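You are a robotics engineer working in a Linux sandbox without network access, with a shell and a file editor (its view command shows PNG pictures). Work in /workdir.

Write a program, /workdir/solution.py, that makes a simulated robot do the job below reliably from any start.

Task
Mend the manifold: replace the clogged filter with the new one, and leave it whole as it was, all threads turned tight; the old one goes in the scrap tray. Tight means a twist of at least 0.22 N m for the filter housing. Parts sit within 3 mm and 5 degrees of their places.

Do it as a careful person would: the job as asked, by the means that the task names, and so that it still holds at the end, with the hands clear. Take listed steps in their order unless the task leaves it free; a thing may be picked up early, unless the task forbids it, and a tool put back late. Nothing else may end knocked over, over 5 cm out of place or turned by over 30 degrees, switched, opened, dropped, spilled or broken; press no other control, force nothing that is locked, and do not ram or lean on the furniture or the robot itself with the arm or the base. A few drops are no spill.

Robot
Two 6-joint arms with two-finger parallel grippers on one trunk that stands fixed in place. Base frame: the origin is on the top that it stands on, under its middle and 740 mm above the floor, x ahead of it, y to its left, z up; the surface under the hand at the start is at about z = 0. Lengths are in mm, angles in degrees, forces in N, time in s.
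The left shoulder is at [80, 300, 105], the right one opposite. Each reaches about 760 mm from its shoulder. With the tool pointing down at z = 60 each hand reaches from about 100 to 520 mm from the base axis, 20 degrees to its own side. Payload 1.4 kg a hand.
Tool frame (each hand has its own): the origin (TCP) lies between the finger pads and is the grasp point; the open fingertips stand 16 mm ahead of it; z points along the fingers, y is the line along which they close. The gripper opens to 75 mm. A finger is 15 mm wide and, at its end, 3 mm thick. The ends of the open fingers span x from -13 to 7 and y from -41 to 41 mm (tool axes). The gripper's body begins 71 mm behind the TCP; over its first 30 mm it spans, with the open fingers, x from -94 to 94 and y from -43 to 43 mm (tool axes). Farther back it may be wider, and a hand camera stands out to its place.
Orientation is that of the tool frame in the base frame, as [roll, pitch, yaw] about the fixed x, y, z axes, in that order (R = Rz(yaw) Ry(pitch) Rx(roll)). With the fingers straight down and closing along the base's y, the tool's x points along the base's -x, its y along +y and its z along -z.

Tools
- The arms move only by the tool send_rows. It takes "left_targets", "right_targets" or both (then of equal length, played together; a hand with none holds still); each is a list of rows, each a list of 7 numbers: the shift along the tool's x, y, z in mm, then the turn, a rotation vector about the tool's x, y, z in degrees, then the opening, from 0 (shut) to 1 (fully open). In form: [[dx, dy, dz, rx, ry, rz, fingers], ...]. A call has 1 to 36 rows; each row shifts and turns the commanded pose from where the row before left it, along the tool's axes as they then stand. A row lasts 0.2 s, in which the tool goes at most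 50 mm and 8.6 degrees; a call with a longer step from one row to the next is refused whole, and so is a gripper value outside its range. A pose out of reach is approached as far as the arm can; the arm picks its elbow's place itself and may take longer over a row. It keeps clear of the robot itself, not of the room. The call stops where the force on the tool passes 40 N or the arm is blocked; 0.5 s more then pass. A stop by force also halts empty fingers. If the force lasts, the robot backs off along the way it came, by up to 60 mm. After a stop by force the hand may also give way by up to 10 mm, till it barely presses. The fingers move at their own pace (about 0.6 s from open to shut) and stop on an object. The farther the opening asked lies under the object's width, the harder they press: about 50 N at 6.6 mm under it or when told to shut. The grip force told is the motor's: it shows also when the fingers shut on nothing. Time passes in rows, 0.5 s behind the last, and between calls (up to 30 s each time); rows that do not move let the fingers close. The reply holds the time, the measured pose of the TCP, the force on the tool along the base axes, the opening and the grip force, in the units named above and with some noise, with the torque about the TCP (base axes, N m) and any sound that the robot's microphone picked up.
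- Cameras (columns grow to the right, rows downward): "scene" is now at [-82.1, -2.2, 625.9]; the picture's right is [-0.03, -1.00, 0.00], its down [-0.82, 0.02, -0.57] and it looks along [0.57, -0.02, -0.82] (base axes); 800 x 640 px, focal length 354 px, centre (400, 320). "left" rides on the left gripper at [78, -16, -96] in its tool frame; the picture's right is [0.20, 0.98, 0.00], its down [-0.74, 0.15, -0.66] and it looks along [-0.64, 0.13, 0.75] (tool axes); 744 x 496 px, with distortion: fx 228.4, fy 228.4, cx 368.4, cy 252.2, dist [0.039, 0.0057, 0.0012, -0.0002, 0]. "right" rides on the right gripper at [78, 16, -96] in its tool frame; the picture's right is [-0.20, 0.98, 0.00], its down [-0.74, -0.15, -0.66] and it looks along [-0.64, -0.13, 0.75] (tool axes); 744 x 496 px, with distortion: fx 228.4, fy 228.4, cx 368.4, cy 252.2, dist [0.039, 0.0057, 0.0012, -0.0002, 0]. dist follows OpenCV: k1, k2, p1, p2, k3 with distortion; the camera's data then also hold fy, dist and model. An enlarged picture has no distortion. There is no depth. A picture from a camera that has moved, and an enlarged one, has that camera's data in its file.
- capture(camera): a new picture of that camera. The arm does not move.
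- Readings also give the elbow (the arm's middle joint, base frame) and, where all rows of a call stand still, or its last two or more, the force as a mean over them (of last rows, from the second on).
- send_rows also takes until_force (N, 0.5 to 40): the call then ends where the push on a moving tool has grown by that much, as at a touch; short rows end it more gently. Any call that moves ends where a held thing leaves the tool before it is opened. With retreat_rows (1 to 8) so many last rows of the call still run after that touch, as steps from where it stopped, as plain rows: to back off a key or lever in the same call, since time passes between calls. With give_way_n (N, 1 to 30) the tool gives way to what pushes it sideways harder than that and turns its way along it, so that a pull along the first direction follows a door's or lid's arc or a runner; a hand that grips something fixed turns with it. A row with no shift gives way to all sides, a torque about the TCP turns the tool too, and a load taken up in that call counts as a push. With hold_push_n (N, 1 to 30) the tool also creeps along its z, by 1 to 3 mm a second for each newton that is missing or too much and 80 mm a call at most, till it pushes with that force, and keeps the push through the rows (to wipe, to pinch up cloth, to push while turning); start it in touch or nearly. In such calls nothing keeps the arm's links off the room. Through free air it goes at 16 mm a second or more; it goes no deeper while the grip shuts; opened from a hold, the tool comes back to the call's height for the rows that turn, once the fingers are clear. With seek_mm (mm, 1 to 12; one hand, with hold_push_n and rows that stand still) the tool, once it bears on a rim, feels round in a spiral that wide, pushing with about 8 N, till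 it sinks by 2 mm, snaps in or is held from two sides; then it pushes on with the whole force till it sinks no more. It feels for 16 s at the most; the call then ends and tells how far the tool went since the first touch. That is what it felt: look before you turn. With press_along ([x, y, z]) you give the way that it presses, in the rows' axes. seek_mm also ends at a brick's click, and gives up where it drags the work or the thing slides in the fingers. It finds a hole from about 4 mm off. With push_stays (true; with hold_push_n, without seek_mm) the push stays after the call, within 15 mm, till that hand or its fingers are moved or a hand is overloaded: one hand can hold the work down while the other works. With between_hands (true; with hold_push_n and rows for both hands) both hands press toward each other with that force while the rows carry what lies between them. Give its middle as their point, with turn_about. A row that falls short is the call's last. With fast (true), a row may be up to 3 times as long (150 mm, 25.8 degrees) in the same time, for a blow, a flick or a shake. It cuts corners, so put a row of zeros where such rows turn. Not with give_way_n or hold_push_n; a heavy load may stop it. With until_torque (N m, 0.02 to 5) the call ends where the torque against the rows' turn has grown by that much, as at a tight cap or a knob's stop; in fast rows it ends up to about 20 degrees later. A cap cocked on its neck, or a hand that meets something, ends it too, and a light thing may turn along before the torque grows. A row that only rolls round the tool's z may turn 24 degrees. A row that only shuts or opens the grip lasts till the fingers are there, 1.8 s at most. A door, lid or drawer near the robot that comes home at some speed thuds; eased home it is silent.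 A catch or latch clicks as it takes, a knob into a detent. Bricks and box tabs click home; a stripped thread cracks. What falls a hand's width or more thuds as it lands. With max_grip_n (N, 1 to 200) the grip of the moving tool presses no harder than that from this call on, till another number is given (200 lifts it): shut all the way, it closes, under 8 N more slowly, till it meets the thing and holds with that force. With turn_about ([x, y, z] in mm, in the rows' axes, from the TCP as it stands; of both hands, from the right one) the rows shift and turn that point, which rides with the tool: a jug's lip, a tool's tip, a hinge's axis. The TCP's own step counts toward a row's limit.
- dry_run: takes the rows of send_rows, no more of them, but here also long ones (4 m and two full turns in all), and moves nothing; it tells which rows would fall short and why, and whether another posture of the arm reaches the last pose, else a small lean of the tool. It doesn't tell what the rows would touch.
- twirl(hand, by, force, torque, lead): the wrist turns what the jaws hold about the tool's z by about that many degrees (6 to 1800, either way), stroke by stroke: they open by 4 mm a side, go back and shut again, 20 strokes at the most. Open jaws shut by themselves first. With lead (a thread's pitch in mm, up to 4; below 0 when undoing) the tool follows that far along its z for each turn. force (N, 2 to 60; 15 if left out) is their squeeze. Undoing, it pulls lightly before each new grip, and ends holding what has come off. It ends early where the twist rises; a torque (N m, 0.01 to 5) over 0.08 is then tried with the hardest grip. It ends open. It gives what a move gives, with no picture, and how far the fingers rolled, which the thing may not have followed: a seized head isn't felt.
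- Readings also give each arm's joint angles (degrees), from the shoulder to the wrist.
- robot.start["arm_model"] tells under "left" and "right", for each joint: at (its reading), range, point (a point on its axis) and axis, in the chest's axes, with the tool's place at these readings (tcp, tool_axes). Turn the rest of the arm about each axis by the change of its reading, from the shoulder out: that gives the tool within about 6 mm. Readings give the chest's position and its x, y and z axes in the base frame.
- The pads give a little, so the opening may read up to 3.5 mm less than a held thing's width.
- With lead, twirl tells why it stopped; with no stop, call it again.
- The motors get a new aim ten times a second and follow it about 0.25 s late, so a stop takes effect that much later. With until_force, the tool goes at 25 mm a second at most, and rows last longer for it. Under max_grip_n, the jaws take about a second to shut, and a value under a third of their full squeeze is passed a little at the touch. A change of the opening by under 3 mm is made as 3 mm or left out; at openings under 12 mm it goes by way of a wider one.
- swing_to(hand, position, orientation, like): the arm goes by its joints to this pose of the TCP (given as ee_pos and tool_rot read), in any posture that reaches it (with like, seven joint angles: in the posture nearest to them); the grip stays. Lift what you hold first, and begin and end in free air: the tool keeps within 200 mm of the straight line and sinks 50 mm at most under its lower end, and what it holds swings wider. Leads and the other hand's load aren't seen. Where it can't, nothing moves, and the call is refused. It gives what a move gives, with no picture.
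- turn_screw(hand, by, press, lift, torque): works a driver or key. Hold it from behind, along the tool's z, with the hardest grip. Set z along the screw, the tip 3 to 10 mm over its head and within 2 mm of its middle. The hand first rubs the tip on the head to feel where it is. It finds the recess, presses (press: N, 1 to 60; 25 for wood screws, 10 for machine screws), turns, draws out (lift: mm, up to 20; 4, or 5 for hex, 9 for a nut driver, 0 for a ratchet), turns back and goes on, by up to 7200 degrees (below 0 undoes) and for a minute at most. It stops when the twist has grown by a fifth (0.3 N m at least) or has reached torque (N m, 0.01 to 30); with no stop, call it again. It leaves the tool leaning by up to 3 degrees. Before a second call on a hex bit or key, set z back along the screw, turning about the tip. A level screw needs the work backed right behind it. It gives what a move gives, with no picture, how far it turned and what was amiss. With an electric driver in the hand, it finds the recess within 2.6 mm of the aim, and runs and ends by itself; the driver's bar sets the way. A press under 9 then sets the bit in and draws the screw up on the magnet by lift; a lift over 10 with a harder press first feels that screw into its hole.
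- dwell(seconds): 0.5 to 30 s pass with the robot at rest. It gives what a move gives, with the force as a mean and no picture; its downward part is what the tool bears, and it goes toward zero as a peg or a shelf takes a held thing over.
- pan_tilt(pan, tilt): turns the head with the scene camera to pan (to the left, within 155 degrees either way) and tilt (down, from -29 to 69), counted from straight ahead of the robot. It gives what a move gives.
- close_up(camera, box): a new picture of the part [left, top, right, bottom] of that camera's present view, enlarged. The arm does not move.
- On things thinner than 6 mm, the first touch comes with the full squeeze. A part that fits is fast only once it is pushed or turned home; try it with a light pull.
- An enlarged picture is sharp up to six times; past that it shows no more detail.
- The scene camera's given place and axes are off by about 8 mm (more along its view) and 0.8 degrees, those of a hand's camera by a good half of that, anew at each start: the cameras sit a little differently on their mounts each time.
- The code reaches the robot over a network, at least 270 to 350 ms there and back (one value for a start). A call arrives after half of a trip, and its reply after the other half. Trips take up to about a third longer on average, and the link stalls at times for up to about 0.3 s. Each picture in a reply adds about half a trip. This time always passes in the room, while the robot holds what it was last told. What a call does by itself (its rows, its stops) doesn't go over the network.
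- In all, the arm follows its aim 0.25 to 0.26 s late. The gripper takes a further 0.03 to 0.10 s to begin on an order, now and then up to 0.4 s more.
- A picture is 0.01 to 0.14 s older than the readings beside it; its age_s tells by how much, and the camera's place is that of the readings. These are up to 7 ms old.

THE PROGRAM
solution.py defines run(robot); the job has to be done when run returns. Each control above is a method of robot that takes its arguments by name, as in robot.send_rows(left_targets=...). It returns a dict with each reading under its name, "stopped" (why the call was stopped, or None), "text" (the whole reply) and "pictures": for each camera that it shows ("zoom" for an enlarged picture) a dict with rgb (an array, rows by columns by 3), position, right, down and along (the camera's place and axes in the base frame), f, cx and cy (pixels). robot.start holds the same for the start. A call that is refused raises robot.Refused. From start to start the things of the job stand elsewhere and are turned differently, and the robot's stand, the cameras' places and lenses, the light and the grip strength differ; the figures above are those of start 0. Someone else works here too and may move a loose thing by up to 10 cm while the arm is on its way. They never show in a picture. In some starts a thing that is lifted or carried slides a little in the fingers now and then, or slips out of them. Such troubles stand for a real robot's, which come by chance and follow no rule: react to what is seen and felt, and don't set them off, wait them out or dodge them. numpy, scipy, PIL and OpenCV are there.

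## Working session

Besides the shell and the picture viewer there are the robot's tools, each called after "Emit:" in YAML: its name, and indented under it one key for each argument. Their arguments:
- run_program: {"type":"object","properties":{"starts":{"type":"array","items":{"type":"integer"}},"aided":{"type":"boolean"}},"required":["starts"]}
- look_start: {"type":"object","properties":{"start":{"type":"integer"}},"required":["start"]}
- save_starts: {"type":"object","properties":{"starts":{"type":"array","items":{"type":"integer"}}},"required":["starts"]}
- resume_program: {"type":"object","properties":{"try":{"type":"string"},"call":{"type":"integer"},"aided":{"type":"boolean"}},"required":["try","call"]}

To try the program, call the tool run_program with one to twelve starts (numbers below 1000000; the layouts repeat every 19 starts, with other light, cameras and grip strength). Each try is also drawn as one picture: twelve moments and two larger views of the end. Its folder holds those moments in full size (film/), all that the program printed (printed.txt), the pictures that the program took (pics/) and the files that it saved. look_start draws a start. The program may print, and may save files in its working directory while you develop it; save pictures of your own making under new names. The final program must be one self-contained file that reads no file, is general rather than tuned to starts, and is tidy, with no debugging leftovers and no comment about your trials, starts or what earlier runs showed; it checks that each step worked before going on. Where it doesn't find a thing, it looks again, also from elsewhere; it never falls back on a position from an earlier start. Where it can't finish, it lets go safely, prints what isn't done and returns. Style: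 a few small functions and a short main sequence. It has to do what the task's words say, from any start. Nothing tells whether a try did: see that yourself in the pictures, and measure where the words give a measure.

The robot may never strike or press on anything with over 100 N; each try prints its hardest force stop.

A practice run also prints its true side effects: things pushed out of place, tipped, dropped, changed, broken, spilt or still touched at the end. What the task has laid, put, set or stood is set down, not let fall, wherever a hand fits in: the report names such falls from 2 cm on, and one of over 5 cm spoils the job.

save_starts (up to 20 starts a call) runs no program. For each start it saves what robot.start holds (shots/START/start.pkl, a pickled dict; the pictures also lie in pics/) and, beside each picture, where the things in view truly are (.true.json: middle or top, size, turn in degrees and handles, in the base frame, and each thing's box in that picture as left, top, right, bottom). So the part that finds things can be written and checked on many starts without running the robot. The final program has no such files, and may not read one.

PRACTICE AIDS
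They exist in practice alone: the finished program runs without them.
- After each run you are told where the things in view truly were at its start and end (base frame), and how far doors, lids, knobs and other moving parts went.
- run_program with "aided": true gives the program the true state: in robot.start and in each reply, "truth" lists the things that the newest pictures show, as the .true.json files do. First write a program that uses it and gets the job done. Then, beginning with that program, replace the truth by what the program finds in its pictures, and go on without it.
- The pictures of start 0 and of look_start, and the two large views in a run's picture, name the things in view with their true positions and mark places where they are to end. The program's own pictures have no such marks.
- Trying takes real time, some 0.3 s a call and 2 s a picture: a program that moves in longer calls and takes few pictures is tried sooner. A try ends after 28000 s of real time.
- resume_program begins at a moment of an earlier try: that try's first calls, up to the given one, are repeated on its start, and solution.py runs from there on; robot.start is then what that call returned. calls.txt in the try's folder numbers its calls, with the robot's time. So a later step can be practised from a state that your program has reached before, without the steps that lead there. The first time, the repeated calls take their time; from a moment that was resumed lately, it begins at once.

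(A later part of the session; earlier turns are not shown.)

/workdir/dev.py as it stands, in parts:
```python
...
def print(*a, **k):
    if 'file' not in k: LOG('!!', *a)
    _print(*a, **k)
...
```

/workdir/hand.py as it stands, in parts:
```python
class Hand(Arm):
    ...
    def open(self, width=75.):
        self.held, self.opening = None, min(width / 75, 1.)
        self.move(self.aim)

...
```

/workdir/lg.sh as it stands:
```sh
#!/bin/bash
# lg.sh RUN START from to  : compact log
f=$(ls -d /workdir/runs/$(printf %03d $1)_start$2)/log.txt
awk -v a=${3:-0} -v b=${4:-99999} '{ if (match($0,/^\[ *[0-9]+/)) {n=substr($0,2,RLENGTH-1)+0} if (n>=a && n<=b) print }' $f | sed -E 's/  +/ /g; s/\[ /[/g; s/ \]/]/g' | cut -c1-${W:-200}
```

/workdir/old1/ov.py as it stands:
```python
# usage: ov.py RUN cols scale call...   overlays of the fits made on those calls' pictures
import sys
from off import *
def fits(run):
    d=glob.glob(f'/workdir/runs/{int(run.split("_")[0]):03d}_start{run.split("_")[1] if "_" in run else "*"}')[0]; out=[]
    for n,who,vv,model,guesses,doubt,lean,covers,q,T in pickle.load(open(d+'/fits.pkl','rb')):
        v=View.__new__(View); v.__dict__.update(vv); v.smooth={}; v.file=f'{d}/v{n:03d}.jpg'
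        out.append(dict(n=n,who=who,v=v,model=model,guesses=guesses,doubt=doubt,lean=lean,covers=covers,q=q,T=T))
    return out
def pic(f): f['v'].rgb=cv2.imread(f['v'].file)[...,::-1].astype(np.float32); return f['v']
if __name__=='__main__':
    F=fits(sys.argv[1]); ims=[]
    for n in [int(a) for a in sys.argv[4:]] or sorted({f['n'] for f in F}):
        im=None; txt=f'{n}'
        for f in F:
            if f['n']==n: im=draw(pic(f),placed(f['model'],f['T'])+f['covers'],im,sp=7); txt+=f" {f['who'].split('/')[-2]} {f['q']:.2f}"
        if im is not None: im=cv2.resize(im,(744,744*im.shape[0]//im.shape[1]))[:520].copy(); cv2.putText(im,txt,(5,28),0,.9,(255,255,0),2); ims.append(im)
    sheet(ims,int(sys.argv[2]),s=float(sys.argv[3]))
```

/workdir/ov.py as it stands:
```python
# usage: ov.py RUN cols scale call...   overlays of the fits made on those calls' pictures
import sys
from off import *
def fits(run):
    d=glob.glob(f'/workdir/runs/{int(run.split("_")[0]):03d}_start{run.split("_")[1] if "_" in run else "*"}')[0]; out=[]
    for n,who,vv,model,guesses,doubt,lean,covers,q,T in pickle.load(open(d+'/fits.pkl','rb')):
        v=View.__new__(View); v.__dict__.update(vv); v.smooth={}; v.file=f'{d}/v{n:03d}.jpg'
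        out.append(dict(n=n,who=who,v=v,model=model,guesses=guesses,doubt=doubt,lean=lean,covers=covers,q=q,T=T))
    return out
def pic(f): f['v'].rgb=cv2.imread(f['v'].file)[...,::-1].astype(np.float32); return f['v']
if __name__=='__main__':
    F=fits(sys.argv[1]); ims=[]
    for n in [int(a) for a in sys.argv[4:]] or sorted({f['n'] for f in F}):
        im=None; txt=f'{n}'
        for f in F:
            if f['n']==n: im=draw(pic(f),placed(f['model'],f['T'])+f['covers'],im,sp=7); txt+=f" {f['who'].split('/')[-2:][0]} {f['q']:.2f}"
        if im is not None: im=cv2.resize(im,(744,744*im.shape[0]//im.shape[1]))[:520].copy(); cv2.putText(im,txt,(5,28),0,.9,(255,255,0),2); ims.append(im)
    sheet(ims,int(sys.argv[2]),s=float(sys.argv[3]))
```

```bash
cd /workdir; W=150 ./lg.sh 23 13 60 | grep -E "unscrew|  T |\] T |==|plan|seated|!!" | head -70
```

```text
[60 109.2] take/unscrew/regrip r [331. -37.2 129.8] e [-0.7 -1.7 0.2] [0.3 -0. 0.3] F [-0.9 -1.5 -1.2] Mz 0.02 w 74.9 0.1 
[61 111.0] unscrew/regrip/shut_on r [331.3 -36.6 129.5] e [-0.4 -1.1 -0.1] [0.4 0.2 0.1] F [-0.9 -1.5 -1.] Mz 0.08 w 48.5 56.9 
[62 114.4] set_aside/take/unscrew r [332.3 -30.7 129.8] e [0.6 4.8 0.2] [0.9 -1.6 0.6] F [-2.9 0.9 0.2] Mz -0.05 w 48.5 56.6 
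[63 115.7] unscrew/regrip/open r [330.3 -35.2 129.1] e [-1.4 0.3 -0.5] [0.1 -0.6 0.3] F [-2. -0.3 -1.3] Mz 0.04 w 74.6 0.2 
[64 119.3] take/unscrew/regrip r [331.8 -37.6 129.4] e [0.1 -2.1 -0.5] [0.3 -0. 0.2] F [0.1 0.2 -0.5] Mz 0.01 w 74.6 0.1 
[65 121.1] unscrew/regrip/shut_on r [331.5 -36.8 129.] e [-0.2 -1.3 -0.9] [0.5 0.1 -0.1] F [-1.7 -2.7 -0.5] Mz 0.03 w 48.2 57.4 
[66 124.3] set_aside/take/unscrew r [332.5 -30.2 129.7] e [0.8 5.3 -0.2] [0.6 -1.6 0.4] F [-0.5 1.6 -0.4] Mz -0.09 w 47.9 56.6 
[67 125.9] unscrew/regrip/open r [329.8 -35.6 128.1] e [-1.9 -0.1 -1.8] [-0.3 -0.5 0.1] F [-2.5 -0.9 -1.3] Mz 0.0 w 74.9 0.0 
[68 129.2] take/unscrew/regrip r [329.5 -37.4 129.8] e [-2.3 -1.9 -0.5] [0.5 0.3 0.4] F [-1.1 -2.7 -1.3] Mz 0.04 w 74.9 0.2 
[69 131.1] unscrew/regrip/shut_on r [330.6 -36.3 130.3] e [-1.2 -0.8 -0.] [0.4 0.2 0.3] F [0.2 -1.6 -0.3] Mz 0.09 w 48.8 57.0 
[70 134.4] set_aside/take/unscrew r [332.2 -31. 130.3] e [0.4 4.5 -0.] [0.4 -1.4 0.8] F [-4.7 -0.4 -0.1] Mz -0.08 w 48.8 56.9 
[71 135.7] unscrew/regrip/open r [331.1 -35.7 129.5] e [-0.7 -0.2 -0.8] [-0.1 -0.4 0.2] F [-2.5 -1. -0.9] Mz -0.02 w 74.6 0.1 
[72 138.9] take/unscrew/regrip r [330.6 -36.5 130.] e [-1.2 -1. -0.7] [0.6 0.3 0.4] F [-0.8 -3.1 -2.3] Mz 0.06 w 74.6 0.1 
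[73 140.7] unscrew/regrip/shut_on r [330.7 -36.7 130.2] e [-1.1 -1.2 -0.5] [0.3 0.1 -0.1] F [-1.8 -3.3 -0.3] Mz 0.11 w 47.9 57.4 
[74 144.0] set_aside/take/unscrew r [332.4 -30.3 130.3] e [0.6 5.2 -0.4] [0.4 -1.4 0.9] F [-3.6 0. 0.9] Mz -0.04 w 47.9 56.8 
[75 145.2] unscrew/regrip/open r [330.9 -34. 129.3] e [-0.9 1.5 -1.4] [-0.2 -0.7 0.4] F [-1.1 -1. -1.7] Mz 0.05 w 74.9 0.1 
[76 148.6] take/unscrew/regrip r [331. -37.8 131.1] e [-0.8 -2.2 0.1] [0.4 0.1 0.4] F [-1.7 -3.3 -1.7] Mz 0.05 w 74.9 0.0 
[77 150.3] unscrew/regrip/shut_on r [331. -36.5 131.2] e [-0.8 -0.9 0.2] [0.4 0.1 0.2] F [-2.1 -2.7 0.9] Mz 0.06 w 48.8 57.2 
[78 153.8] set_aside/take/unscrew r [332.3 -30.2 131.3] e [0.5 5.4 0.3] [0.8 -1.6 0.6] F [-4.6 0.2 -0.2] Mz -0.11 w 48.8 57.2 
[79 155.0] unscrew/regrip/open r [331.3 -35.2 130.3] e [-0.5 0.4 -0.7] [0.3 -0.7 0.2] F [-1.3 0. 0.3] Mz 0.01 w 74.9 0.0 
[80 158.5] take/unscrew/regrip r [330.8 -36.4 131.1] e [-0.9 -0.9 -0.4] [0.3 -0. 0.3] F [-0.3 -1.6 -0.8] Mz 0.05 w 74.9 0.0 
[81 160.3] unscrew/regrip/shut_on r [331.1 -36.8 131.1] e [-0.6 -1.3 -0.4] [0.1 0.2 0.] F [-0.3 -1. 0.7] Mz 0.01 w 47.9 56.8 
[82 161.5] set_aside/take/unscrew r [329.5 -36.1 132.1] e [-2.3 -0.7 -21.4] [-0.3 2.2 -1.4] F [0. -3.4 -11.5] Mz 0.0 w 47.9 57.1 
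[83 164.8] set_aside/take/unscrew r [328. -40.2 132.8] e [-3.8 -4.8 -20.7] [-3.4 0.1 1.] F [-6.1 -0.8 -9.1] Mz -0.04 w 47.9 56.6 
[84 166.0] set_aside/take/unscrew r [326.3 -41.3 131.6] e [-5.5 -5.8 0.1] [-2.8 -0.4 1.1] F [-2.7 1.3 3.9] Mz -0.06 w 47.9 56.9 
[85 167.3] unscrew/regrip/open r [331.4 -37. 132.1] e [-0.4 -1.5 0.6] [-0.7 -0.6 0.3] F [2.5 1.9 1.9] Mz 0.03 w 74.9 0.0 
[86 170.7] take/unscrew/regrip r [331.1 -36.4 132.3] e [-0.6 -0.9 0.5] [0.3 0.3 0.3] F [1.3 0.6 0.5] Mz 0.03 w 74.9 0.0 
[87 172.4] unscrew/regrip/shut_on r [329.8 -48.2 131.1] e [-1.9 -12.7 -0.7] [-2.6 0.4 -0.7] F [-2.4 -4.2 0.2] Mz 0.07 w 47.9 56.4 
[88 173.6] set_aside/take/unscrew r [329.3 -46.6 132.9] e [-2.5 -11.2 -20.9] [-3.1 1.6 -1.6] F [-1.2 -5.3 -10.9] Mz -0.01 w 47.9 56.0 
[89 176.9] set_aside/take/unscrew r [323.9 -42.8 133.7] e [-7.9 -7.4 -20.1] [-4.3 1.2 0.5] F [-6.1 -1.9 -10.9] Mz -0.07 w 47.2 52.9 
[90 178.1] set_aside/take/unscrew r [322. -43.9 132.4] e [-9.8 -8.4 0.6] [-3.4 0.4 0.5] F [-3.5 0.2 4.] Mz -0.08 w 47.2 52.7 
[91 179.4] unscrew/regrip/open r [330.8 -36.2 135.7] e [-1. -0.7 3.9] [-0.5 -0.9 0.3] F [0.2 1.5 1.1] Mz 0.0 w 74.9 0.0 
[92 182.8] take/unscrew/regrip r [334.5 -45.1 130.9] e [2.8 -9.6 -1.3] [-1.5 -0.4 -0.1] F [0.6 -3.1 -0.4] Mz 0.1 w 74.9 0.0 
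[93 183.9] unscrew/regrip/reach r [330.6 -44.5 131.] e [1.7 -18.5 -2.5] [-3.4 -0.2 -0.3] F [-0.2 -5.4 -2.5] Mz 0.11 w 74.9 0.1 
[94 184.9] unscrew/regrip/reach r [330.3 -44.1 130.7] e [0.2 -27.1 -4.] [-5.7 0.3 -0.7] F [2.4 -5.5 0.5] Mz 0.22 w 74.9 0.2 
[95 185.9] unscrew/regrip/reach r [330.6 -43.6 130.6] e [-0.9 -35.2 -5.6] [-7.9 0.9 -1.2] F [1.4 -5.3 0.8] Mz 0.15 w 74.9 0.1 
[96 186.9] unscrew/regrip/reach r [330.8 -43.1 131.] e [-1.9 -42.8 -6.8] [-9.7 1.1 -1.6] F [1. -6.7 1.1] Mz 0.14 w 74.9 0.5 
[97 188.0] unscrew/regrip/reach r [330.9 -42.8 131.] e [-2.6 -50.1 -8.] [-11.5 1.2 -1.9] F [0.4 -7.3 1.8] Mz 0.17 w 74.9 0.5 
[98 189.1] unscrew/regrip/reach r [330.9 -42.4 131.1] e [-3.5 -57. -9.] [-13.2 1.4 -2.1] F [1.1 -11.5 1.2] Mz 0.19 w 74.9 0.2 
[99 191.0] unscrew/regrip/shut_on r [330.9 -52.5 133.6] e [-3.5 -67.1 -6.5] [-15. 1.2 -2.4] F [-0.6 -12.2 3.1] Mz 0.21 w 46.5 56.5 
[100 192.3] set_aside/take/unscrew r [330.6 -49.6 136.4] e [-3.7 -64.3 -25.8] [-15.2 2.4 -2.5] F [-0.5 -13.8 -6.9] Mz 0.13 w 46.2 54.5 
[101 195.5] set_aside/take/unscrew r [340.9 6.7 137.2] e [6.6 -8. -25.] [-5.1 -1.9 0.8] F [-3.7 -0.8 -10.5] Mz -0.05 w 44.9 45.4 
[102 197.3] set_aside/take/unscrew r [339.2 6.7 136.3] e [4.8 -8. -3.8] [-3.3 -2.3 0.7] F [-1.3 0.1 0.] Mz -0.02 w 44.6 55.9 
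[103 198.5] unscrew/regrip/open r [335.8 13.4 137.8] e [1.4 -1.3 -2.3] [-0.9 -0.8 0.6] F [2.6 2.9 1.3] Mz 0.0 w 74.6 0.0 
[104 201.9] take/unscrew/regrip r [329.2 -35.3 132.4] e [-2.6 0.2 -0.1] [0.9 0.3 0.5] F [-1.5 -2.5 -1.6] Mz 0.09 w 74.6 0.3 
[105 203.7] unscrew/regrip/shut_on r [331.9 -24.7 132.2] e [0.1 10.8 -0.3] [2.8 -0.6 0.6] F [-0.7 -0.5 0.3] Mz 0.03 w 48.5 56.2 
[106 204.9] set_aside/take/unscrew r [332. -24.8 133.5] e [0.2 10.7 -21.] [1.1 1.4 -0.1] F [-0.3 -3. -11.6] Mz 0.09 w 48.2 55.1 
[107 208.4] set_aside/take/unscrew r [323.5 -42.5 134.6] e [-8.3 -7. -19.9] [-4.2 1.4 0.9] F [-5.3 -1. -11.2] Mz -0.08 w 48.2 54.5 
[108 209.6] set_aside/take/unscrew r [321.6 -44. 132.6] e [-10.3 -8.4 0.1] [-3.6 0.6 0.8] F [-4.4 -0.8 3.3] Mz 0.03 w 48.2 54.9 
[109 210.9] unscrew/regrip/open r [329. -34.7 134.5] e [-2.9 0.9 2.] [-0.7 -0.7 0.6] F [-2.1 -1. -0.2] Mz -0.03 w 74.9 0.0 
[110 214.2] take/unscrew/regrip r [332. -39.3 133.5] e [0.3 -3.8 0.5] [0. 0.1 0.2] F [-2.2 -4. -3.3] Mz 0.08 w 74.9 0.2 
[111 216.0] unscrew/regrip/shut_on r [330.4 -53.3 132.4] e [-1.3 -17.8 -0.6] [-2.9 0.8 -0.7] F [-0.1 -6.2 0.8] Mz 0.15 w 46.9 56.5 
[112 217.2] set_aside/take/unscrew r [331.7 -50.9 134.6] e [-0.1 -15.4 -20.4] [-3.7 1.8 -2.] F [-0.9 -7.8 -11.4] Mz 0.02 w 46.5 54.9 
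[113 220.8] set_aside/take/unscrew r [327.4 -39.5 149.4] e [-4.4 -4. -5.6] [-1.2 0.8 -0.5] F [-3.8 -2.2 -4.8] Mz -0.04 w 45.9 50.3 
[114 221.9] set_aside/take/unscrew r [328.4 -39.6 161.2] e [-3.4 -4.1 -5.8] [-1.2 0.7 -0.5] F [-1.4 -1.1 -3.9] Mz 0.01 w 45.9 51.2 
[121 230.2] T sprman[314,-57,61]y-43t0 filhou[315,-48,212]y-20t2 filsto[313,-59,138]y-42t0
[125 235.9] T filhou[181,-144,97]y-8t3 clofil[313,-58,101]y-42t0
[137 249.8] == survey ['old', 'stopper'] unsure None held [None, None]
[141 255.9] T filhou[180,-139,52]y-7t0
[147 255.9] plan stopper 0.7s ('right', '[298.8 -72.4 158.6] z[21.9 18.4 -49.6] x[-38. -31.9 -28.6] m37', '[235.2 -428. 28.8] z[21.9 -18.4 -49.6] x[-3
[162 284.8] T filsto[313,-58,160]y-42t0
[167 292.6] T filsto[240,-425,60]y-125t3
[179 306.7] == survey ['old'] unsure None held [None, None]
[182 309.4] T filsto[248,-430,11]y-125t0
[189 309.4] plan old filter 1.5s ('left', '[301.6 -64.5 128.4] z[14.3 -24.8 -49.6] x[-24.8 43. -28.6] m41', '[321.7 270.6 24.3] z[18.4 -45.5 -29.5] x[
[206 342.5] T clofil[315,-55,161]y-43t1
[210 352.0] T clofil[329,250,104]y-178t85
[222 366.3] == survey [] unsure None held [None, None]
[225 371.5] T scrtra[334,261,15]y-80t0 clofil[334,259,17]y-159t90
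[239 371.5] plan new filter 0.7s ('right', '[351.1 -272.4 67.3] z[28.2 5. -49.6] x[-48.9 -8.6 -28.6] m44', '[299.2 -70. 131.2] z[21.9 18.4 -49.6] x[-3
```

```bash
cd /workdir && W=175 ./lg.sh 23 13 206 300 | grep -v "survey/" | cut -d' ' -f1,3- | sed -E 's/ Mz .*//' | head -90
```

```text
[206 T clofil[315,-55,161]y-43t1
[206 fit take/see_held/see filter q=0.56 d=5 [316. -60. 163.3] moved [0.7 -1.9 -2.2] axis [4.2 -0.4 57.1]
[207 scrap/set_down/go_over l [312.2 -54.2 221.4] e [-1.2 1.4 -0.8] [-0.2 -0.2 -0.1] F [-2.1 4.1 -4.4]
[208 scrap/set_down/go_over l [322.1 276.4 209.8] e [0.5 3.2 -4.5] [1.3 -0.2 -0.9] F [1.5 1.8 0.8]
[209 scrap/set_down/go_over l [321.5 275.3 108.7] e [-0. 2.1 -0.] [1.2 -0.4 -0.2] F [0.4 1.4 0.6]
[210 T clofil[329,250,104]y-178t85
[210 fit scrap/set_down/see tray q=0.89 d=35 [341. 258.9 15.] moved [10.2 10.7 -2.1] axis [0.3 -2.6 57.2]
[211 fit set_down/see_held/see filter q=0.51 d=5 [332.2 252. 103.9] moved [-0.5 1.1 3.8] axis [-21. 52.9 6.9]
[212 scrap/set_down/reach l [330.9 278.4 59.4] e [1.6 -1.5 12.5] [-1.1 -0.4 0.5] F [-0.7 0.1 6.6]
[213 scrap/set_down/reach l [332.1 279.8 59.] e [2.4 -4.1 23.7] [-5. 0.2 2.1] F [-2.5 1. 13.1]
[214 scrap/set_down/reach l [331.7 278.9 58.4] e [2.9 -7.5 34.2] [-8.9 1. 3.3] F [-2.1 0.5 15.9]
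[215 scrap/set_down/reach l [331.9 278.6 57.8] e [3.5 -11.3 44.2] [-12.5 1.8 4.5] F [-2.3 0.4 19.6]
[216 scrap/set_down/reach l [331.7 278.2 57.] e [4. -15.5 53.4] [-15.2 2.4 5.3] F [-2.6 1.5 20.8]
[217 scrap/set_down/reach l [331.6 278.7 56.3] e [4.3 -19.1 61.9] [-17.7 2.8 6.] F [-1.3 -0.4 27.8]
[218 scrap/set_down/lower l [331.7 278.3 56.1] e [4.4 -19.6 65.7] [-17.8 2.8 5.9] F [-2.9 0. 30.9]
[219 scrap/set_down/lower l [331.6 278.1 55.] e [4.4 -19.8 68.6] [-18. 3. 5.9] F [-3.7 0.7 32.4]
[220 scrap/set_down/lower l [331.8 278.4 56.6] e [4.6 -19.6 65.2] [-17.9 2.8 6.] F [-1.7 -1.4 29.]
[221 scrap/set_down/open l [340.1 283.3 58.3] e [12.9 -14.7 66.9] [-16.7 -0.2 5.8] F [1.7 1.8 26.5]
[222 scrap/set_down l [328.4 290. 50.2] e [1.2 -8. 13.8] [-5.6 0.2 1.8] F [0.2 0. 3.6]
[222 == survey [] unsure None held [None, None]
[225 T scrtra[334,261,15]y-80t0 clofil[334,259,17]y-159t90
[239 plan new filter 0.7s ('right', '[351.1 -272.4 67.3] z[28.2 5. -49.6] x[-48.9 -8.6 -28.6] m44', '[299.2 -70. 131.2] z[21.9 18.4 -49.6] x[-38. -31.9 -28.6] m43')
[240 take/close_in/go_over r [352.8 -274.2 135.6] e [1.7 -1.7 2.9] [-0. -0.4 -0.6] F [0.9 -0.6 1.8]
[241 take/close_in/go_over r [353.5 -273.8 130.] e [2.4 -1.3 4.] [-0. -0.5 -0.6] F [-0.3 0.3 1.6]
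[242 take/close_in/open r [353. -272.4 130.1] e [1.9 0.1 4.1] [0. -0.5 -0.3] F [0.1 0.2 1.3]
[243 fit take/close_in/see filter q=0.96 d=35 [368.9 -259.2 45.2] moved [13.6 12.5 2.2] axis [-0.8 2.2 57.3]
[244 take/close_in/reach r [362.7 -259.9 101.6] e [0.5 -0.9 3.4] [0.4 -0.6 0.3] F [-0.8 -1.2 0.7]
[245 fit take/close_in/see filter q=0.79 d=12 [368.5 -258.9 45.9] moved [-0.4 0.4 0.7] axis [-0.8 2.2 57.3]
[246 take/close_in/reach r [364.9 -257.6 71.5] e [1.7 0.1 4.1] [0.4 -0.5 0.] F [1.1 -0.4 1.2]
[247 fit take/close_in/see filter q=0.86 d=6 [367.5 -257.8 46.5] moved [-1. 1.1 0.6] axis [-1. 2.2 57.2]
[248 take/close_in/reach r [362.6 -258.1 68.9] e [1.6 -0.2 2.] [-0.1 0. -0.4] F [1.6 0.7 0.8]
[249 take/close_in/reach r [361.8 -257.6 67.9] e [0.4 0. -0.9] [-0.4 0.5 -0.4] F [1.4 1.7 0.5]
[250 take/close_in/reach r [362.4 -257.3 69.7] e [-0.2 0.6 -1.9] [-0.3 0.6 -0.1] F [-0.8 1. -0.9]
[251 take/close_in/reach r [362.4 -257.3 69.8] e [-0.7 1.1 -2.9] [-0.3 0.7 0.1] F [0.4 1. -0.4]
[252 take/close_in/reach r [363.8 -258.2 71.6] e [0.1 0.7 -2.1] [-0.3 0.4 0.1] F [0.4 -0.1 -1.]
[253 take/close_in/reach r [363.7 -257.9 71.8] e [0.8 0.6 -1.1] [-0.2 -0. 0.2] F [1.8 -0.7 0.]
[254 put_on/take/shut_on r [362.3 -257.7 71.2] e [-0.6 0.8 -1.7] [-0.2 0.3 0.3] F [-1.1 -0.3 -0.4]
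[255 put_on/take/reach r [360.2 -258.3 99.3] e [-3.4 0.3 -8.2] [-0.2 0.8 0.3] F [-1.6 0.5 -1.6]
[256 put_on/take/reach r [362.9 -257.7 107.1] e [-3.4 0.4 -6.9] [-0.2 0.6 0.3] F [0.7 0.3 -0.1]
[257 T newfil[363,-258,80]y-49t0
[257 fit take/see_held/see filter q=0.91 d=5 [368.4 -257.9 82.7] moved [1.7 -0.2 0.9] axis [-1.3 2.1 57.2]
[258 put_on/go_over r [366. -258.8 219.4] e [-0.3 -0.7 -2.] [-0.1 -0. 0.1] F [-1.3 0.4 -1.8]
[259 put_on/go_over r [312.4 -52.8 221.6] e [-4.1 -1.5 0.2] [0.2 0.3 0.2] F [-1.6 -1.5 -2.4]
[260 T newfil[310,-56,194]y-22t2
[260 fit sight/see_held/see filter q=0.82 d=5 [316.9 -49.6 196.6] moved [0.7 0.5 -0.5] axis [1. 0.2 57.3]
[260 fit put_on/sight/see mani q=0.73 d=35 [323.1 -50.4 132.9] moved [2.9 -2.1 -3.9] axis [-1.9 0.7 57.3]
[261 insert/line_up/reach r [320.2 -49.7 190.3] e [-0.3 2. -2.1] [-0.2 1.2 -0.3] F [1.3 1.7 1.]
[262 insert/line_up/reach r [316.6 -54.4 194.1] e [-0.4 1.2 -0.3] [0.1 0.8 -0.3] F [0.4 1.5 1.8]
[263 insert/line_up/reach r [317. -54.9 193.6] e [-0. -0.1 1.1] [0.3 0.4 -0.2] F [-0.5 -0.3 0.7]
[264 insert/line_up/reach r [316.2 -55.1 192.1] e [-0.6 -1.6 1.] [0.2 0.1 -0.1] F [-0.5 -0.8 -0.8]
[265 insert/line_up/reach r [316.1 -54.9 192.1] e [-1.1 -3. 0.8] [0.1 -0.1 -0.1] F [0.1 -0.2 0.3]
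[266 insert/line_up/reach r [316.4 -54.1 190.] e [-1.4 -3.5 -1.4] [-0.3 -0. 0.] F [-1.6 -1.6 -2.4]
[267 T newfil[316,-58,162]y-19t1
[267 fit sight/see_held/see filter q=0.87 d=5 [322.3 -50.7 165.5] moved [-0.2 -0.1 0.1] axis [-2. 0.9 57.3]
[267 fit line_up/sight/see mani q=0.72 d=5 [321.8 -49.7 133.5] moved [-1.3 0.7 0.6] axis [-1.7 1. 57.3]
[268 insert/line_up/reach r [316.6 -51.3 194.4] e [0.2 -2.4 0.1] [-0.2 -0.1 0.3] F [-2. -1.8 -1.4]
[269 insert/line_up/reach r [316. -50.8 194.3] e [0.4 -0.9 1.6] [0. -0.1 0.3] F [0.9 -0.6 0.]
[270 insert/line_up/reach r [315.3 -51.2 193.5] e [-0.1 0.2 2.3] [0. -0.1 0.3] F [0.5 0.6 0.7]
[271 insert/line_up/reach r [315.3 -52.2 191.6] e [-0.7 0.4 1.] [-0.1 0.1 0.2] F [0.8 0.9 1.3]
[272 insert/line_up/reach r [315.4 -52.9 190.8] e [-1.1 -0.1 -1.] [-0.3 0.4 -0.] F [0.5 0.5 0.]
[273 insert/line_up/reach r [316. -51.8 190.5] e [-0.8 0.4 -3.3] [-0.3 0.5 -0.1] F [1.2 1.1 1.6]
[274 T newfil[314,-56,162]y-19t0
[274 fit sight/see_held/see filter q=0.87 d=5 [321.2 -49.2 166.] moved [-0. -0.1 0.1] axis [-1.7 0.9 57.3]
[274 fit line_up/sight/see mani q=0.69 d=5 [322.6 -50.5 133.9] moved [0.8 -0.9 0.4] axis [-1.8 0.9 57.3]
[275 put_on/insert/lower r [315.5 -52.1 187.2] e [-1.3 0.1 -2.6] [-0.4 0.5 -0.1] F [1.5 0.9 0.7]
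[276 put_on/insert/lower r [316.3 -51.3 184.2] e [-0.6 1. -1.6] [-0.3 0.5 -0.1] F [1.2 0.5 1.5]
[277 put_on/insert/lower r [316.7 -52.2 178.9] e [-0.2 0.1 -2.9] [-0.3 0.6 -0.2] F [0.4 -0.5 -0.1]
[278 put_on/insert/lower r [316.1 -52. 177.] e [-0.8 0.4 -0.8] [-0.5 0.6 -0.1] F [0.9 1.5 1.5]
[279 put_on/insert/lower r [316.1 -52.5 172.9] e [-0.8 -0.1 -0.9] [-0.5 0.6 -0.2] F [1.8 1.1 1.2]
[280 put_on/insert/lower r [316.6 -52.8 168.1] e [-0.4 -0.3 -1.7] [-0.5 0.7 -0.2] F [0.8 0.8 2.3]
[281 put_on/insert/lower r [316.4 -53.1 163.5] e [-0.6 -0.6 -2.3] [-0.5 0.7 -0.2] F [1.5 2. 0.5]
[282 put_on/insert/lower r [316.4 -52.9 159.] e [-0.6 -0.4 -2.8] [-0.4 0.5 -0.3] F [2.1 2.4 1.2]
[283 put_on/insert/lower r [316.6 -52.4 155.9] e [-0.5 0.2 -1.9] [-0.5 0.6 -0.2] F [0.1 0.9 0.4]
[284 put_on/insert/lower r [316.8 -52.8 151.9] e [-0.3 -0.2 -1.9] [-0.5 0.6 -0.3] F [0.7 0.6 0.3]
[285 put_on/insert/lower r [316.5 -52.9 148.4] e [-0.6 -0.2 -1.4] [-0.5 0.6 -0.2] F [0.8 0.5 0.6]
[286 put_on/insert/lower r [316.6 -52.7 143.7] e [-0.5 0. -2.1] [-0.4 0.5 -0.2] F [0.7 2.2 0.7]
[287 put_on/insert/lower r [316.6 -52.8 140.3] e [-0.6 -0. -1.5] [-0.4 0.5 -0.3] F [0.8 1.2 0.7]
[288 put_on/insert/lower r [316.6 -52.8 134.6] e [-0.6 -0. -3.2] [-0.4 0.5 -0.3] F [1.3 1.5 0.]
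[289 put_on/insert/lower r [316.6 -52.8 132.3] e [-0.6 0. -1.5] [-0.4 0.5 -0.3] F [0.1 1.4 0.2]
[290 put_on/insert/lower r [316.5 -52.9 129.3] e [-0.8 -0. -0.5] [-0.4 0.4 -0.3] F [0.5 0.9 1.6]
[291 put_on/insert/lower r [316.2 -53.2 129.] e [-1.1 -0.3 3.2] [-0. 0.2 -0.2] F [-0.1 0.1 5.4]
[292 put_on/insert/lower r [316.1 -53.4 129.] e [-1.2 -0.4 7.2] [0.3 -0.2 -0.2] F [-0.2 0.7 6.2]
[293 put_on/insert/lower r [316.1 -53.4 129.1] e [-1.2 -0.4 2.2] [0.3 -0.2 -0.2] F [-0.1 0.2 2.4]
[294 T newfil[314,-57,101]y-19t1
[294 fit sight/see_held/see filter q=0.78 d=5 [322.1 -50.2 104.2] moved [0.2 0.2 -0.4] axis [-1.6 0.9 57.3]
[294 fit insert/sight/see mani q=0.64 d=5 [320.3 -49.2 133.4] moved [-2.2 1.4 -0.4] axis [-1.9 1.2 57.3]
[294 seated new filter True [-0.6 -0.2 -0.3] [-0.4 -0.]
[295 put_on/open r [316.3 -53.5 128.2] e [-1. -0.5 1.3] [0.1 -0.1 -0.2] F [-1. -0.4 0.4]
[296 T newfil[314,-56,101]y-19t0
[296 fit put_on/check_seat/see filter q=0.83 d=6 [322.2 -50. 104.3] moved [0.9 -0.2 -0.2] axis [-1.2 1.3 57.3]
```

```bash
cd /workdir && W=330 ./lg.sh 23 13 189 189 | grep plan; W=175 ./lg.sh 23 13 296 520 | grep -v -E "survey/|/reach|/lower|go_over|regrip" | cut -d' ' -f1,3- | sed -E 's/ w 4.*//; s/axis.*//' | head -100; ls runs/023_start13/film
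```

```text
[189 309.4] plan old filter 1.5s ('left', '[301.6 -64.5 128.4] z[14.3 -24.8 -49.6] x[-24.8 43. -28.6] m41', '[321.7 270.6 24.3] z[18.4 -45.5 -29.5] x[11.1 -27.4 49.1] m30')
[296 T newfil[314,-56,101]y-19t0
[296 fit put_on/check_seat/see filter q=0.83 d=6 [322.2 -50. 104.3] moved [0.9 -0.2 -0.2] 
[296 fit put_on/check_seat/see mani q=0.63 d=6 [320.4 -49.1 133.6] moved [0. 0. 0.2] 
[296 seated new filter True [-0.5 -0.1 -0.4] [-0.4 -0.5]
[296 == survey ['new'] unsure None held [None, None]
[303 plan stopper 0.6s ('right', '[234.8 -440.7 28.8] z[21.9 -18.4 -49.6] x[-38. 31.9 -28.6] m26', '[298.1 -71.3 161.] z[21.9 18.4 -49.6] x[-38. -31.9 -28.6] m36')
[306 take/close_in/open r [236.3 -439.4 71.5] e [1.5 1.3 2.5] [-0.1 -0. 0.6] F [0.4 -1. 1.5] Mz 0.0 w 56.8 0.0 
[307 fit take/close_in/see sto/hou q=0.92 d=35 [246.6 -438.8 11.1] moved [7.1 5.9 0.6] 
[309 fit take/close_in/see sto/hou q=0.90 d=12 [247.4 -436.4 12.4] moved [0.7 2.4 1.3] 
[311 fit take/close_in/see sto/hou q=0.87 d=6 [248.3 -435.9 12.8] moved [0.9 0.5 0.4] 
[314 put_on/take/shut_on r [243.5 -430.7 30.1] e [-0.9 0.5 -0.9] [0.2 0.2 -0.] F [0.2 0.7 0.3] Mz 0.0 w 25.1 16.9 
[316 T filsto[247,-429,42]y-125t0
[316 fit take/see_held/see sto/hou q=0.88 d=5 [248. -435.4 44.5] moved [0.4 0.2 -0.1] 
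[319 T filsto[312,-63,186]y-48t3
[319 fit sight/see_held/see sto/hou q=0.89 d=5 [319.5 -54.6 188.2] moved [0.3 0.1 -0.2] 
[319 fit put_on/sight/see mani q=0.74 d=35 [321.9 -49.7 132.9] moved [1.3 -1.4 -3.1] 
[322 T filsto[314,-58,161]y-43t1
[322 fit sight/see_held/see sto/hou q=0.91 d=5 [320.9 -49.7 163.4] moved [-0.2 -0.2 0.1] 
[322 fit line_up/sight/see mani q=0.76 d=5 [321.3 -48.9 133.6] moved [-0.7 0.7 0.6] 
[326 T filsto[313,-58,161]y-43t1
[326 fit sight/see_held/see sto/hou q=0.91 d=5 [320.6 -49. 163.6] moved [0.2 0.1 -0.1] 
[326 fit line_up/sight/see mani q=0.75 d=5 [321.5 -49.2 133.8] moved [0.2 -0.3 0.2] 
[330 T filsto[313,-57,153]y-43t1
[330 fit sight/see_held/see sto/hou q=0.89 d=5 [321.4 -49.2 155.9] moved [-0.3 -0.2 0.1] 
[330 fit line_up/sight/see mani q=0.74 d=5 [321.9 -50. 133.7] moved [0.4 -0.8 -0.1] 
[339 T filsto[315,-55,138]y-43t0
[339 fit sight/see_held/see sto/hou q=0.86 d=5 [321.9 -48.1 140.4] moved [-0.4 -0.4 0.2] 
[339 fit insert/sight/see mani q=0.72 d=5 [320.9 -49.3 133.7] moved [-0.9 0.7 0.] 
[339 seated stopper True [-0.1 -1.7 -0.7] [-0.3 0.7]
[340 put_on/open r [315.4 -52.6 157.2] e [0.9 0. 5.4] [0.7 -0.9 0.1] F [0.1 0.1 0.9] Mz 0.0 w 57.1 0.0 
[341 T filsto[315,-56,138]y-43t0
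[341 fit put_on/check_seat/see sto/hou q=0.95 d=6 [322.5 -48.6 140.3] moved [1.8 0.5 -0.9] 
[341 fit put_on/check_seat/see mani q=0.70 d=6 [321.3 -49.9 133.6] moved [0.3 -0.6 -0.1] 
[341 seated stopper True [-0.4 -1.8 -0.8] [-0. -0.2]
[341 == survey ['new', 'stopper'] unsure None held [None, None]
[347 plan housing 1.0s ('left', '[167.2 -147.4 79.] z[5. -28.2 -49.6] x[-8.6 48.9 -28.6] m50', '[301.6 -65.6 134.9] z[16. -23.8 -49.6] x[-27.7 41.1 -28.7] m40')
[351 take/close_in/open l [169.4 -146.1 153.1] e [2.2 1.3 -6.9] [0.8 0.1 0.5] F [1.1 -1.5 0.] Mz 0.03 w 74.9 0.0 
[352 fit take/close_in/see sto/hou q=0.91 d=35 [174.9 -144.2 58.7] moved [7.4 4.9 -1.3] 
[355 fit take/close_in/see sto/hou q=0.88 d=12 [177.2 -143.6 58.9] moved [2.3 0.5 0.2] 
[361 fit take/close_in/see sto/hou q=0.84 d=6 [178.1 -142.6 58.8] moved [0.9 1. -0.1] 
[365 put_on/take/shut_on l [178.8 -141. 77.2] e [-1.2 -2. -2.7] [0.1 -0.1 0.] F [-0.5 -1.7 0.1] Mz 0.0
[368 T filhou[181,-136,85]y-6t1
[368 fit take/see_held/see sto/hou q=0.69 d=5 [178.1 -139.9 92.5] moved [0.5 -0.5 0.6] 
[371 T filhou[311,-58,226]y18t3
[371 fit sight/see_held/see sto/hou q=0.73 d=5 [312.8 -59.6 230.1] moved [0.1 -0.2 0.] 
[371 fit put_on/sight/see mani q=0.72 d=35 [313. -59. 137.1] moved [-0.6 -1.4 -0.3] 
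[374 T filhou[313,-52,213]y20t1
[374 fit sight/see_held/see sto/hou q=0.68 d=5 [314.6 -53.3 218.3] moved [-0. 0.1 -0.] 
[374 fit line_up/sight/see mani q=0.65 d=5 [313.3 -59.4 137.2] moved [0.3 -0.4 0.1] 
[377 T filhou[314,-52,213]y20t1
[377 fit sight/see_held/see sto/hou q=0.72 d=5 [315.5 -54. 217.6] moved [0. -0. -0.] 
[377 fit line_up/sight/see mani q=0.68 d=5 [313.5 -59.2 136.8] moved [0.2 0.2 -0.4] 
[406 T filhou[314,-55,129]y20t1 filsto[314,-56,138]y-43t0
[406 fit sight/see_held/see sto/hou q=0.66 d=5 [313.3 -58.9 133.5] moved [-0.1 0.3 0.] 
[406 fit line_up/sight/see mani q=0.66 d=5 [314.5 -58.9 135.7] moved [1. 0.3 -1.1] 
[416 T filhou[314,-57,110]y20t0
[416 fit sight/see_held/see sto/hou q=0.56 d=5 [315.4 -61.1 114.4] moved [0.4 -0.7 -0.3] 
[416 fit insert/sight/see mani q=0.60 d=5 [316.4 -57.4 134.9] moved [1.9 1.6 -0.8] 
[416 seated housing True [-2.3 1.3 -0.7] [0.8 1.]
[417 put_on/open l [313.6 -58.3 132.3] e [-0.2 1.1 -1.9] [0.7 0.1 -0.1] F [0.4 -0.5 0.2] Mz 0.04 w 74.9 0.1 
[418 fit put_on/check_seat/see sto/hou q=0.71 d=6 [315.3 -60.6 114.5] moved [-0.4 -2.2 -0.5] 
[418 fit put_on/check_seat/see mani q=0.58 d=6 [316.5 -57.6 134.9] moved [0.1 -0.3 0.] 
[418 seated housing True [-1.7 0.9 -0.6] [0.8 1.]
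[418 == survey ['new', 'stopper', 'housing'] unsure None held [None, None]
[427 tighten/close_in/open r [321.6 -49.7 216.2] e [1.2 0. 1.8] [0.1 0.2 0.2] F [1.2 0.6 1.5] Mz 0.02 w 74.9 0.1 
[428 fit tighten/close_in/see mani q=0.76 d=35 [322.9 -51.2 132.8] moved [1.2 -2.5 -1.6] 
[430 fit tighten/close_in/see mani q=0.75 d=12 [321.3 -50.4 133.8] moved [-1.5 0.8 1.] 
[432 fit tighten/close_in/see mani q=0.67 d=6 [318.7 -49.2 134.1] moved [-2.6 1.2 0.3] 
[437 tighten/screw_on r [311.7 -51.6 131.9] e [-5.8 -1.2 -1.2] [0.8 1.4 0.5] F [-3.2 -4.3 0.3] Mz 0.09
[441 tighten/screw_on r [312. -51.8 131.2] e [-5.5 -1.3 -1.5] [0.9 1.4 0.5] F [-3.3 -4.1 -0.6] Mz 0.09
[445 tighten/screw_on r [312.3 -51.7 131.1] e [-5.1 -1.3 -1.2] [0.9 1.2 0.5] F [-0.5 -2.6 -0.3] Mz 0.07
[449 tighten/screw_on r [313. -51.8 131.] e [-4.5 -1.4 -0.9] [0.9 1. 0.3] F [-3. -4.1 -0.2] Mz 0.07
[453 tighten/screw_on r [311.9 -51.5 130.4] e [-5.6 -1.1 -1.2] [0.9 1.3 -0.2] F [-3. -4.8 0.1] Mz 0.1
[457 tighten/screw_on r [312.9 -52. 130.7] e [-4.6 -1.6 -0.5] [0.8 0.8 0.5] F [-2.1 -2.4 0.7] Mz 0.06
[461 tighten/screw_on r [313. -51.7 130.3] e [-4.5 -1.3 -0.6] [0.9 1.1 0.2] F [-1.9 -5. 0.3] Mz 0.07
[465 tighten/screw_on r [312.4 -51.9 129.8] e [-5.1 -1.5 -0.6] [1. 1.3 0.1] F [-2.7 -5.4 0.] Mz 0.11
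[469 tighten/screw_on r [312.4 -51.6 129.3] e [-5.1 -1.2 -0.8] [0.9 1. 0.3] F [-3.4 -4.5 -0.5] Mz 0.08
[473 tighten/screw_on r [313.5 -51.8 129.5] e [-3.9 -1.4 -0.2] [0.9 0.9 0.2] F [1.1 -1.8 0.2] Mz 0.05
[477 tighten/screw_on r [312.6 -51.8 128.9] e [-4.9 -1.4 -0.4] [0.9 0.8 0.6] F [-3.6 -4. 0.6] Mz 0.12
[481 tighten/screw_on r [312.5 -51.8 127.] e [-5. -1.4 -1.9] [0.8 1.3 0.4] F [-2. -3.6 -2.7] Mz 0.04
[485 tighten/screw_on r [313.1 -51.8 128.6] e [-4.4 -1.4 0.] [0.9 0.9 0.1] F [-3. -4. 0.5] Mz 0.1
[489 tighten/screw_on r [313. -51.6 127.4] e [-4.5 -1.1 -0.8] [0.9 1. 0.1] F [-4.2 -6.6 -0.6] Mz 0.1
[493 tighten/screw_on r [313.1 -51.7 126.6] e [-4.3 -1.3 -1.2] [0.9 1. 0.8] F [-1.3 -1.9 0.4] Mz 0.0
[497 tighten/screw_on r [312.8 -52.2 127.] e [-4.7 -1.8 -0.5] [0.8 1.4 10.4] F [0.7 1.8 1.8] Mz -0.18
[498 tighten/screw_on r [312.3 -51.8 126.9] e [-0.5 0.4 -0.1] [-0. -0. 2.8] F [1. -1.7 0.7] Mz 0.29
[499 tighten/screw_on r [312.2 -51.8 126.9] e [-0.6 0.4 -0.1] [0. -0.3 3.7] F [0.9 -0.7 0.3] Mz 0.35
[500 tighten/screw_on r [312.2 -51.9 126.8] e [-0.6 0.3 -0.2] [0.1 -0.3 3.9] F [-0.5 -1.3 -0.2] Mz 0.4
[504 tighten/screw_on r [317.9 -50.3 127.3] e [0.5 0.1 0.2] [-0.3 -1.1 3.6] F [1.5 -0.8 -0.2] Mz 0.33
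[505 tighten/screw_on r [318.3 -50.9 127.4] e [0.9 -0.5 0.3] [-0.5 -1. 4.4] F [1.3 1.2 1.2] Mz 0.31
[506 tighten/screw_on r [317.5 -50.2 127.4] e [0.1 0.2 0.3] [-0.4 -1. 3.7] F [1. -0.3 2.8] Mz 0.4
[507 tighten/screw_on r [317.5 -50.1 127.3] e [0.1 0.3 0.2] [-0.3 -1.1 4.7] F [1.7 -0.6 1.9] Mz 0.65
[508 tighten/screw_on r [318.3 -50.8 127.5] e [0.9 -0.4 0.4] [-0.2 -1. 1.7] F [0.3 -0.1 0.8] Mz 0.12
[509 tighten/open r [318.2 -50.7 127.5] e [0.8 -0.3 0.4] [-0.2 -1. 1.6] F [0.2 -0.3 0.7] Mz 0.01 w 74.9 0.0 
[510 T filhou[314,-57,104]y19t0
[510 fit tighten/check_seat/see sto/hou q=0.88 d=6 [320.5 -47.8 107.7] moved [0.9 1.7 -0.5] 
[510 fit tighten/check_seat/see mani q=0.68 d=6 [320.1 -46.9 133.] moved [1.5 2.3 -1.1] 
[510 seated housing True [-0. 1. 0.7] [0.1 0.2]
[510 == survey ['new', 'stopper', 'housing'] unsure None held [None, None]
[515 !! The manifold is mended.
00_0s.png
01_31s.png
02_70s.png
03_124s.png
04_177s.png
05_247s.png
06_327s.png
07_437s.png
08_539s.png
09_639s.png
10_748s.png
11_803s.png
```

```bash
cd /workdir && python3 ov.py 23_13 3 0.62 206 210 211 225 226 227
```

```text
(no output)
```

View /workdir/tmp/a.jpg

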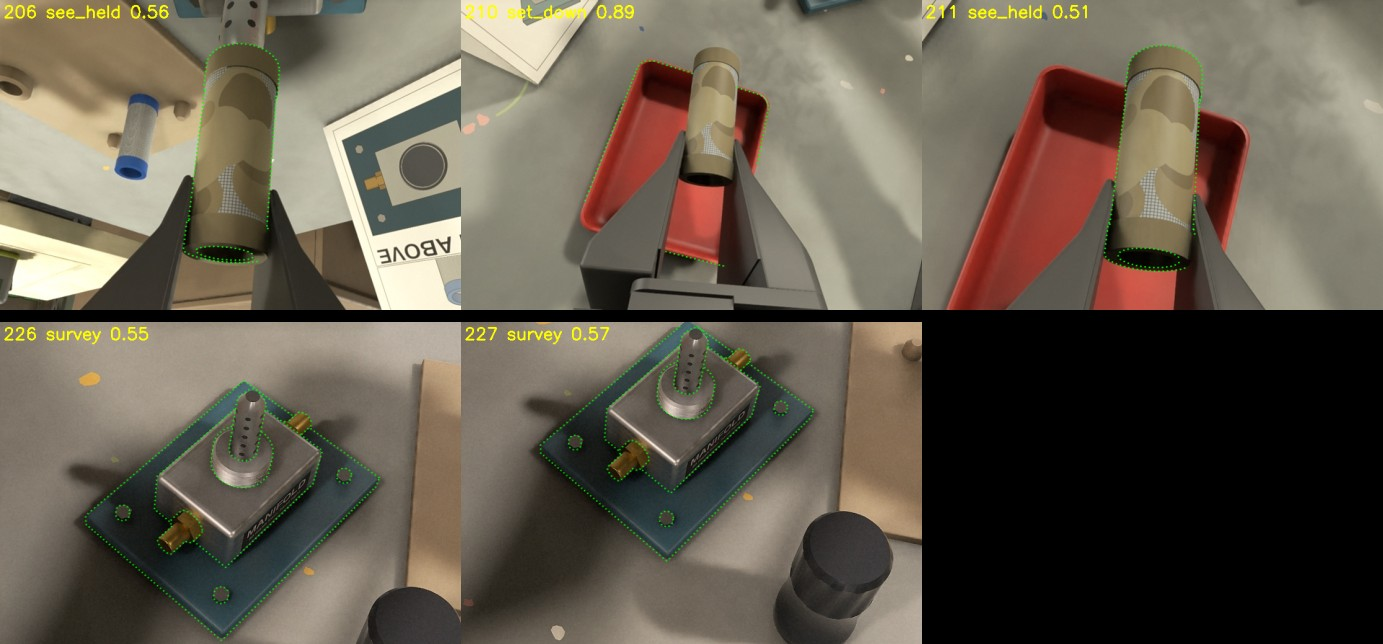

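```bash
cd /workdir && python3 -c "
from PIL import Image
d='runs/023_start13/film/'
fs=['03_124s.png','05_247s.png','06_327s.png','08_539s.png','07_437s.png','09_639s.png']
im=Image.open(d+fs[0]);print(im.size)
W=Image.new('RGB',(1500,1000))
for i,f in enumerate(fs):
    im=Image.open(d+f);w,h=im.size
    W.paste(im.crop((int(w*.38),int(h*.2),int(w*.38+w*.42),int(h*.2+w*.42))).resize((500,500),Image.LANCZOS),((i%3)*500,(i//3)*500))
W.save('tmp/a.jpg',quality=90)"
```

```text
(640, 400)
```

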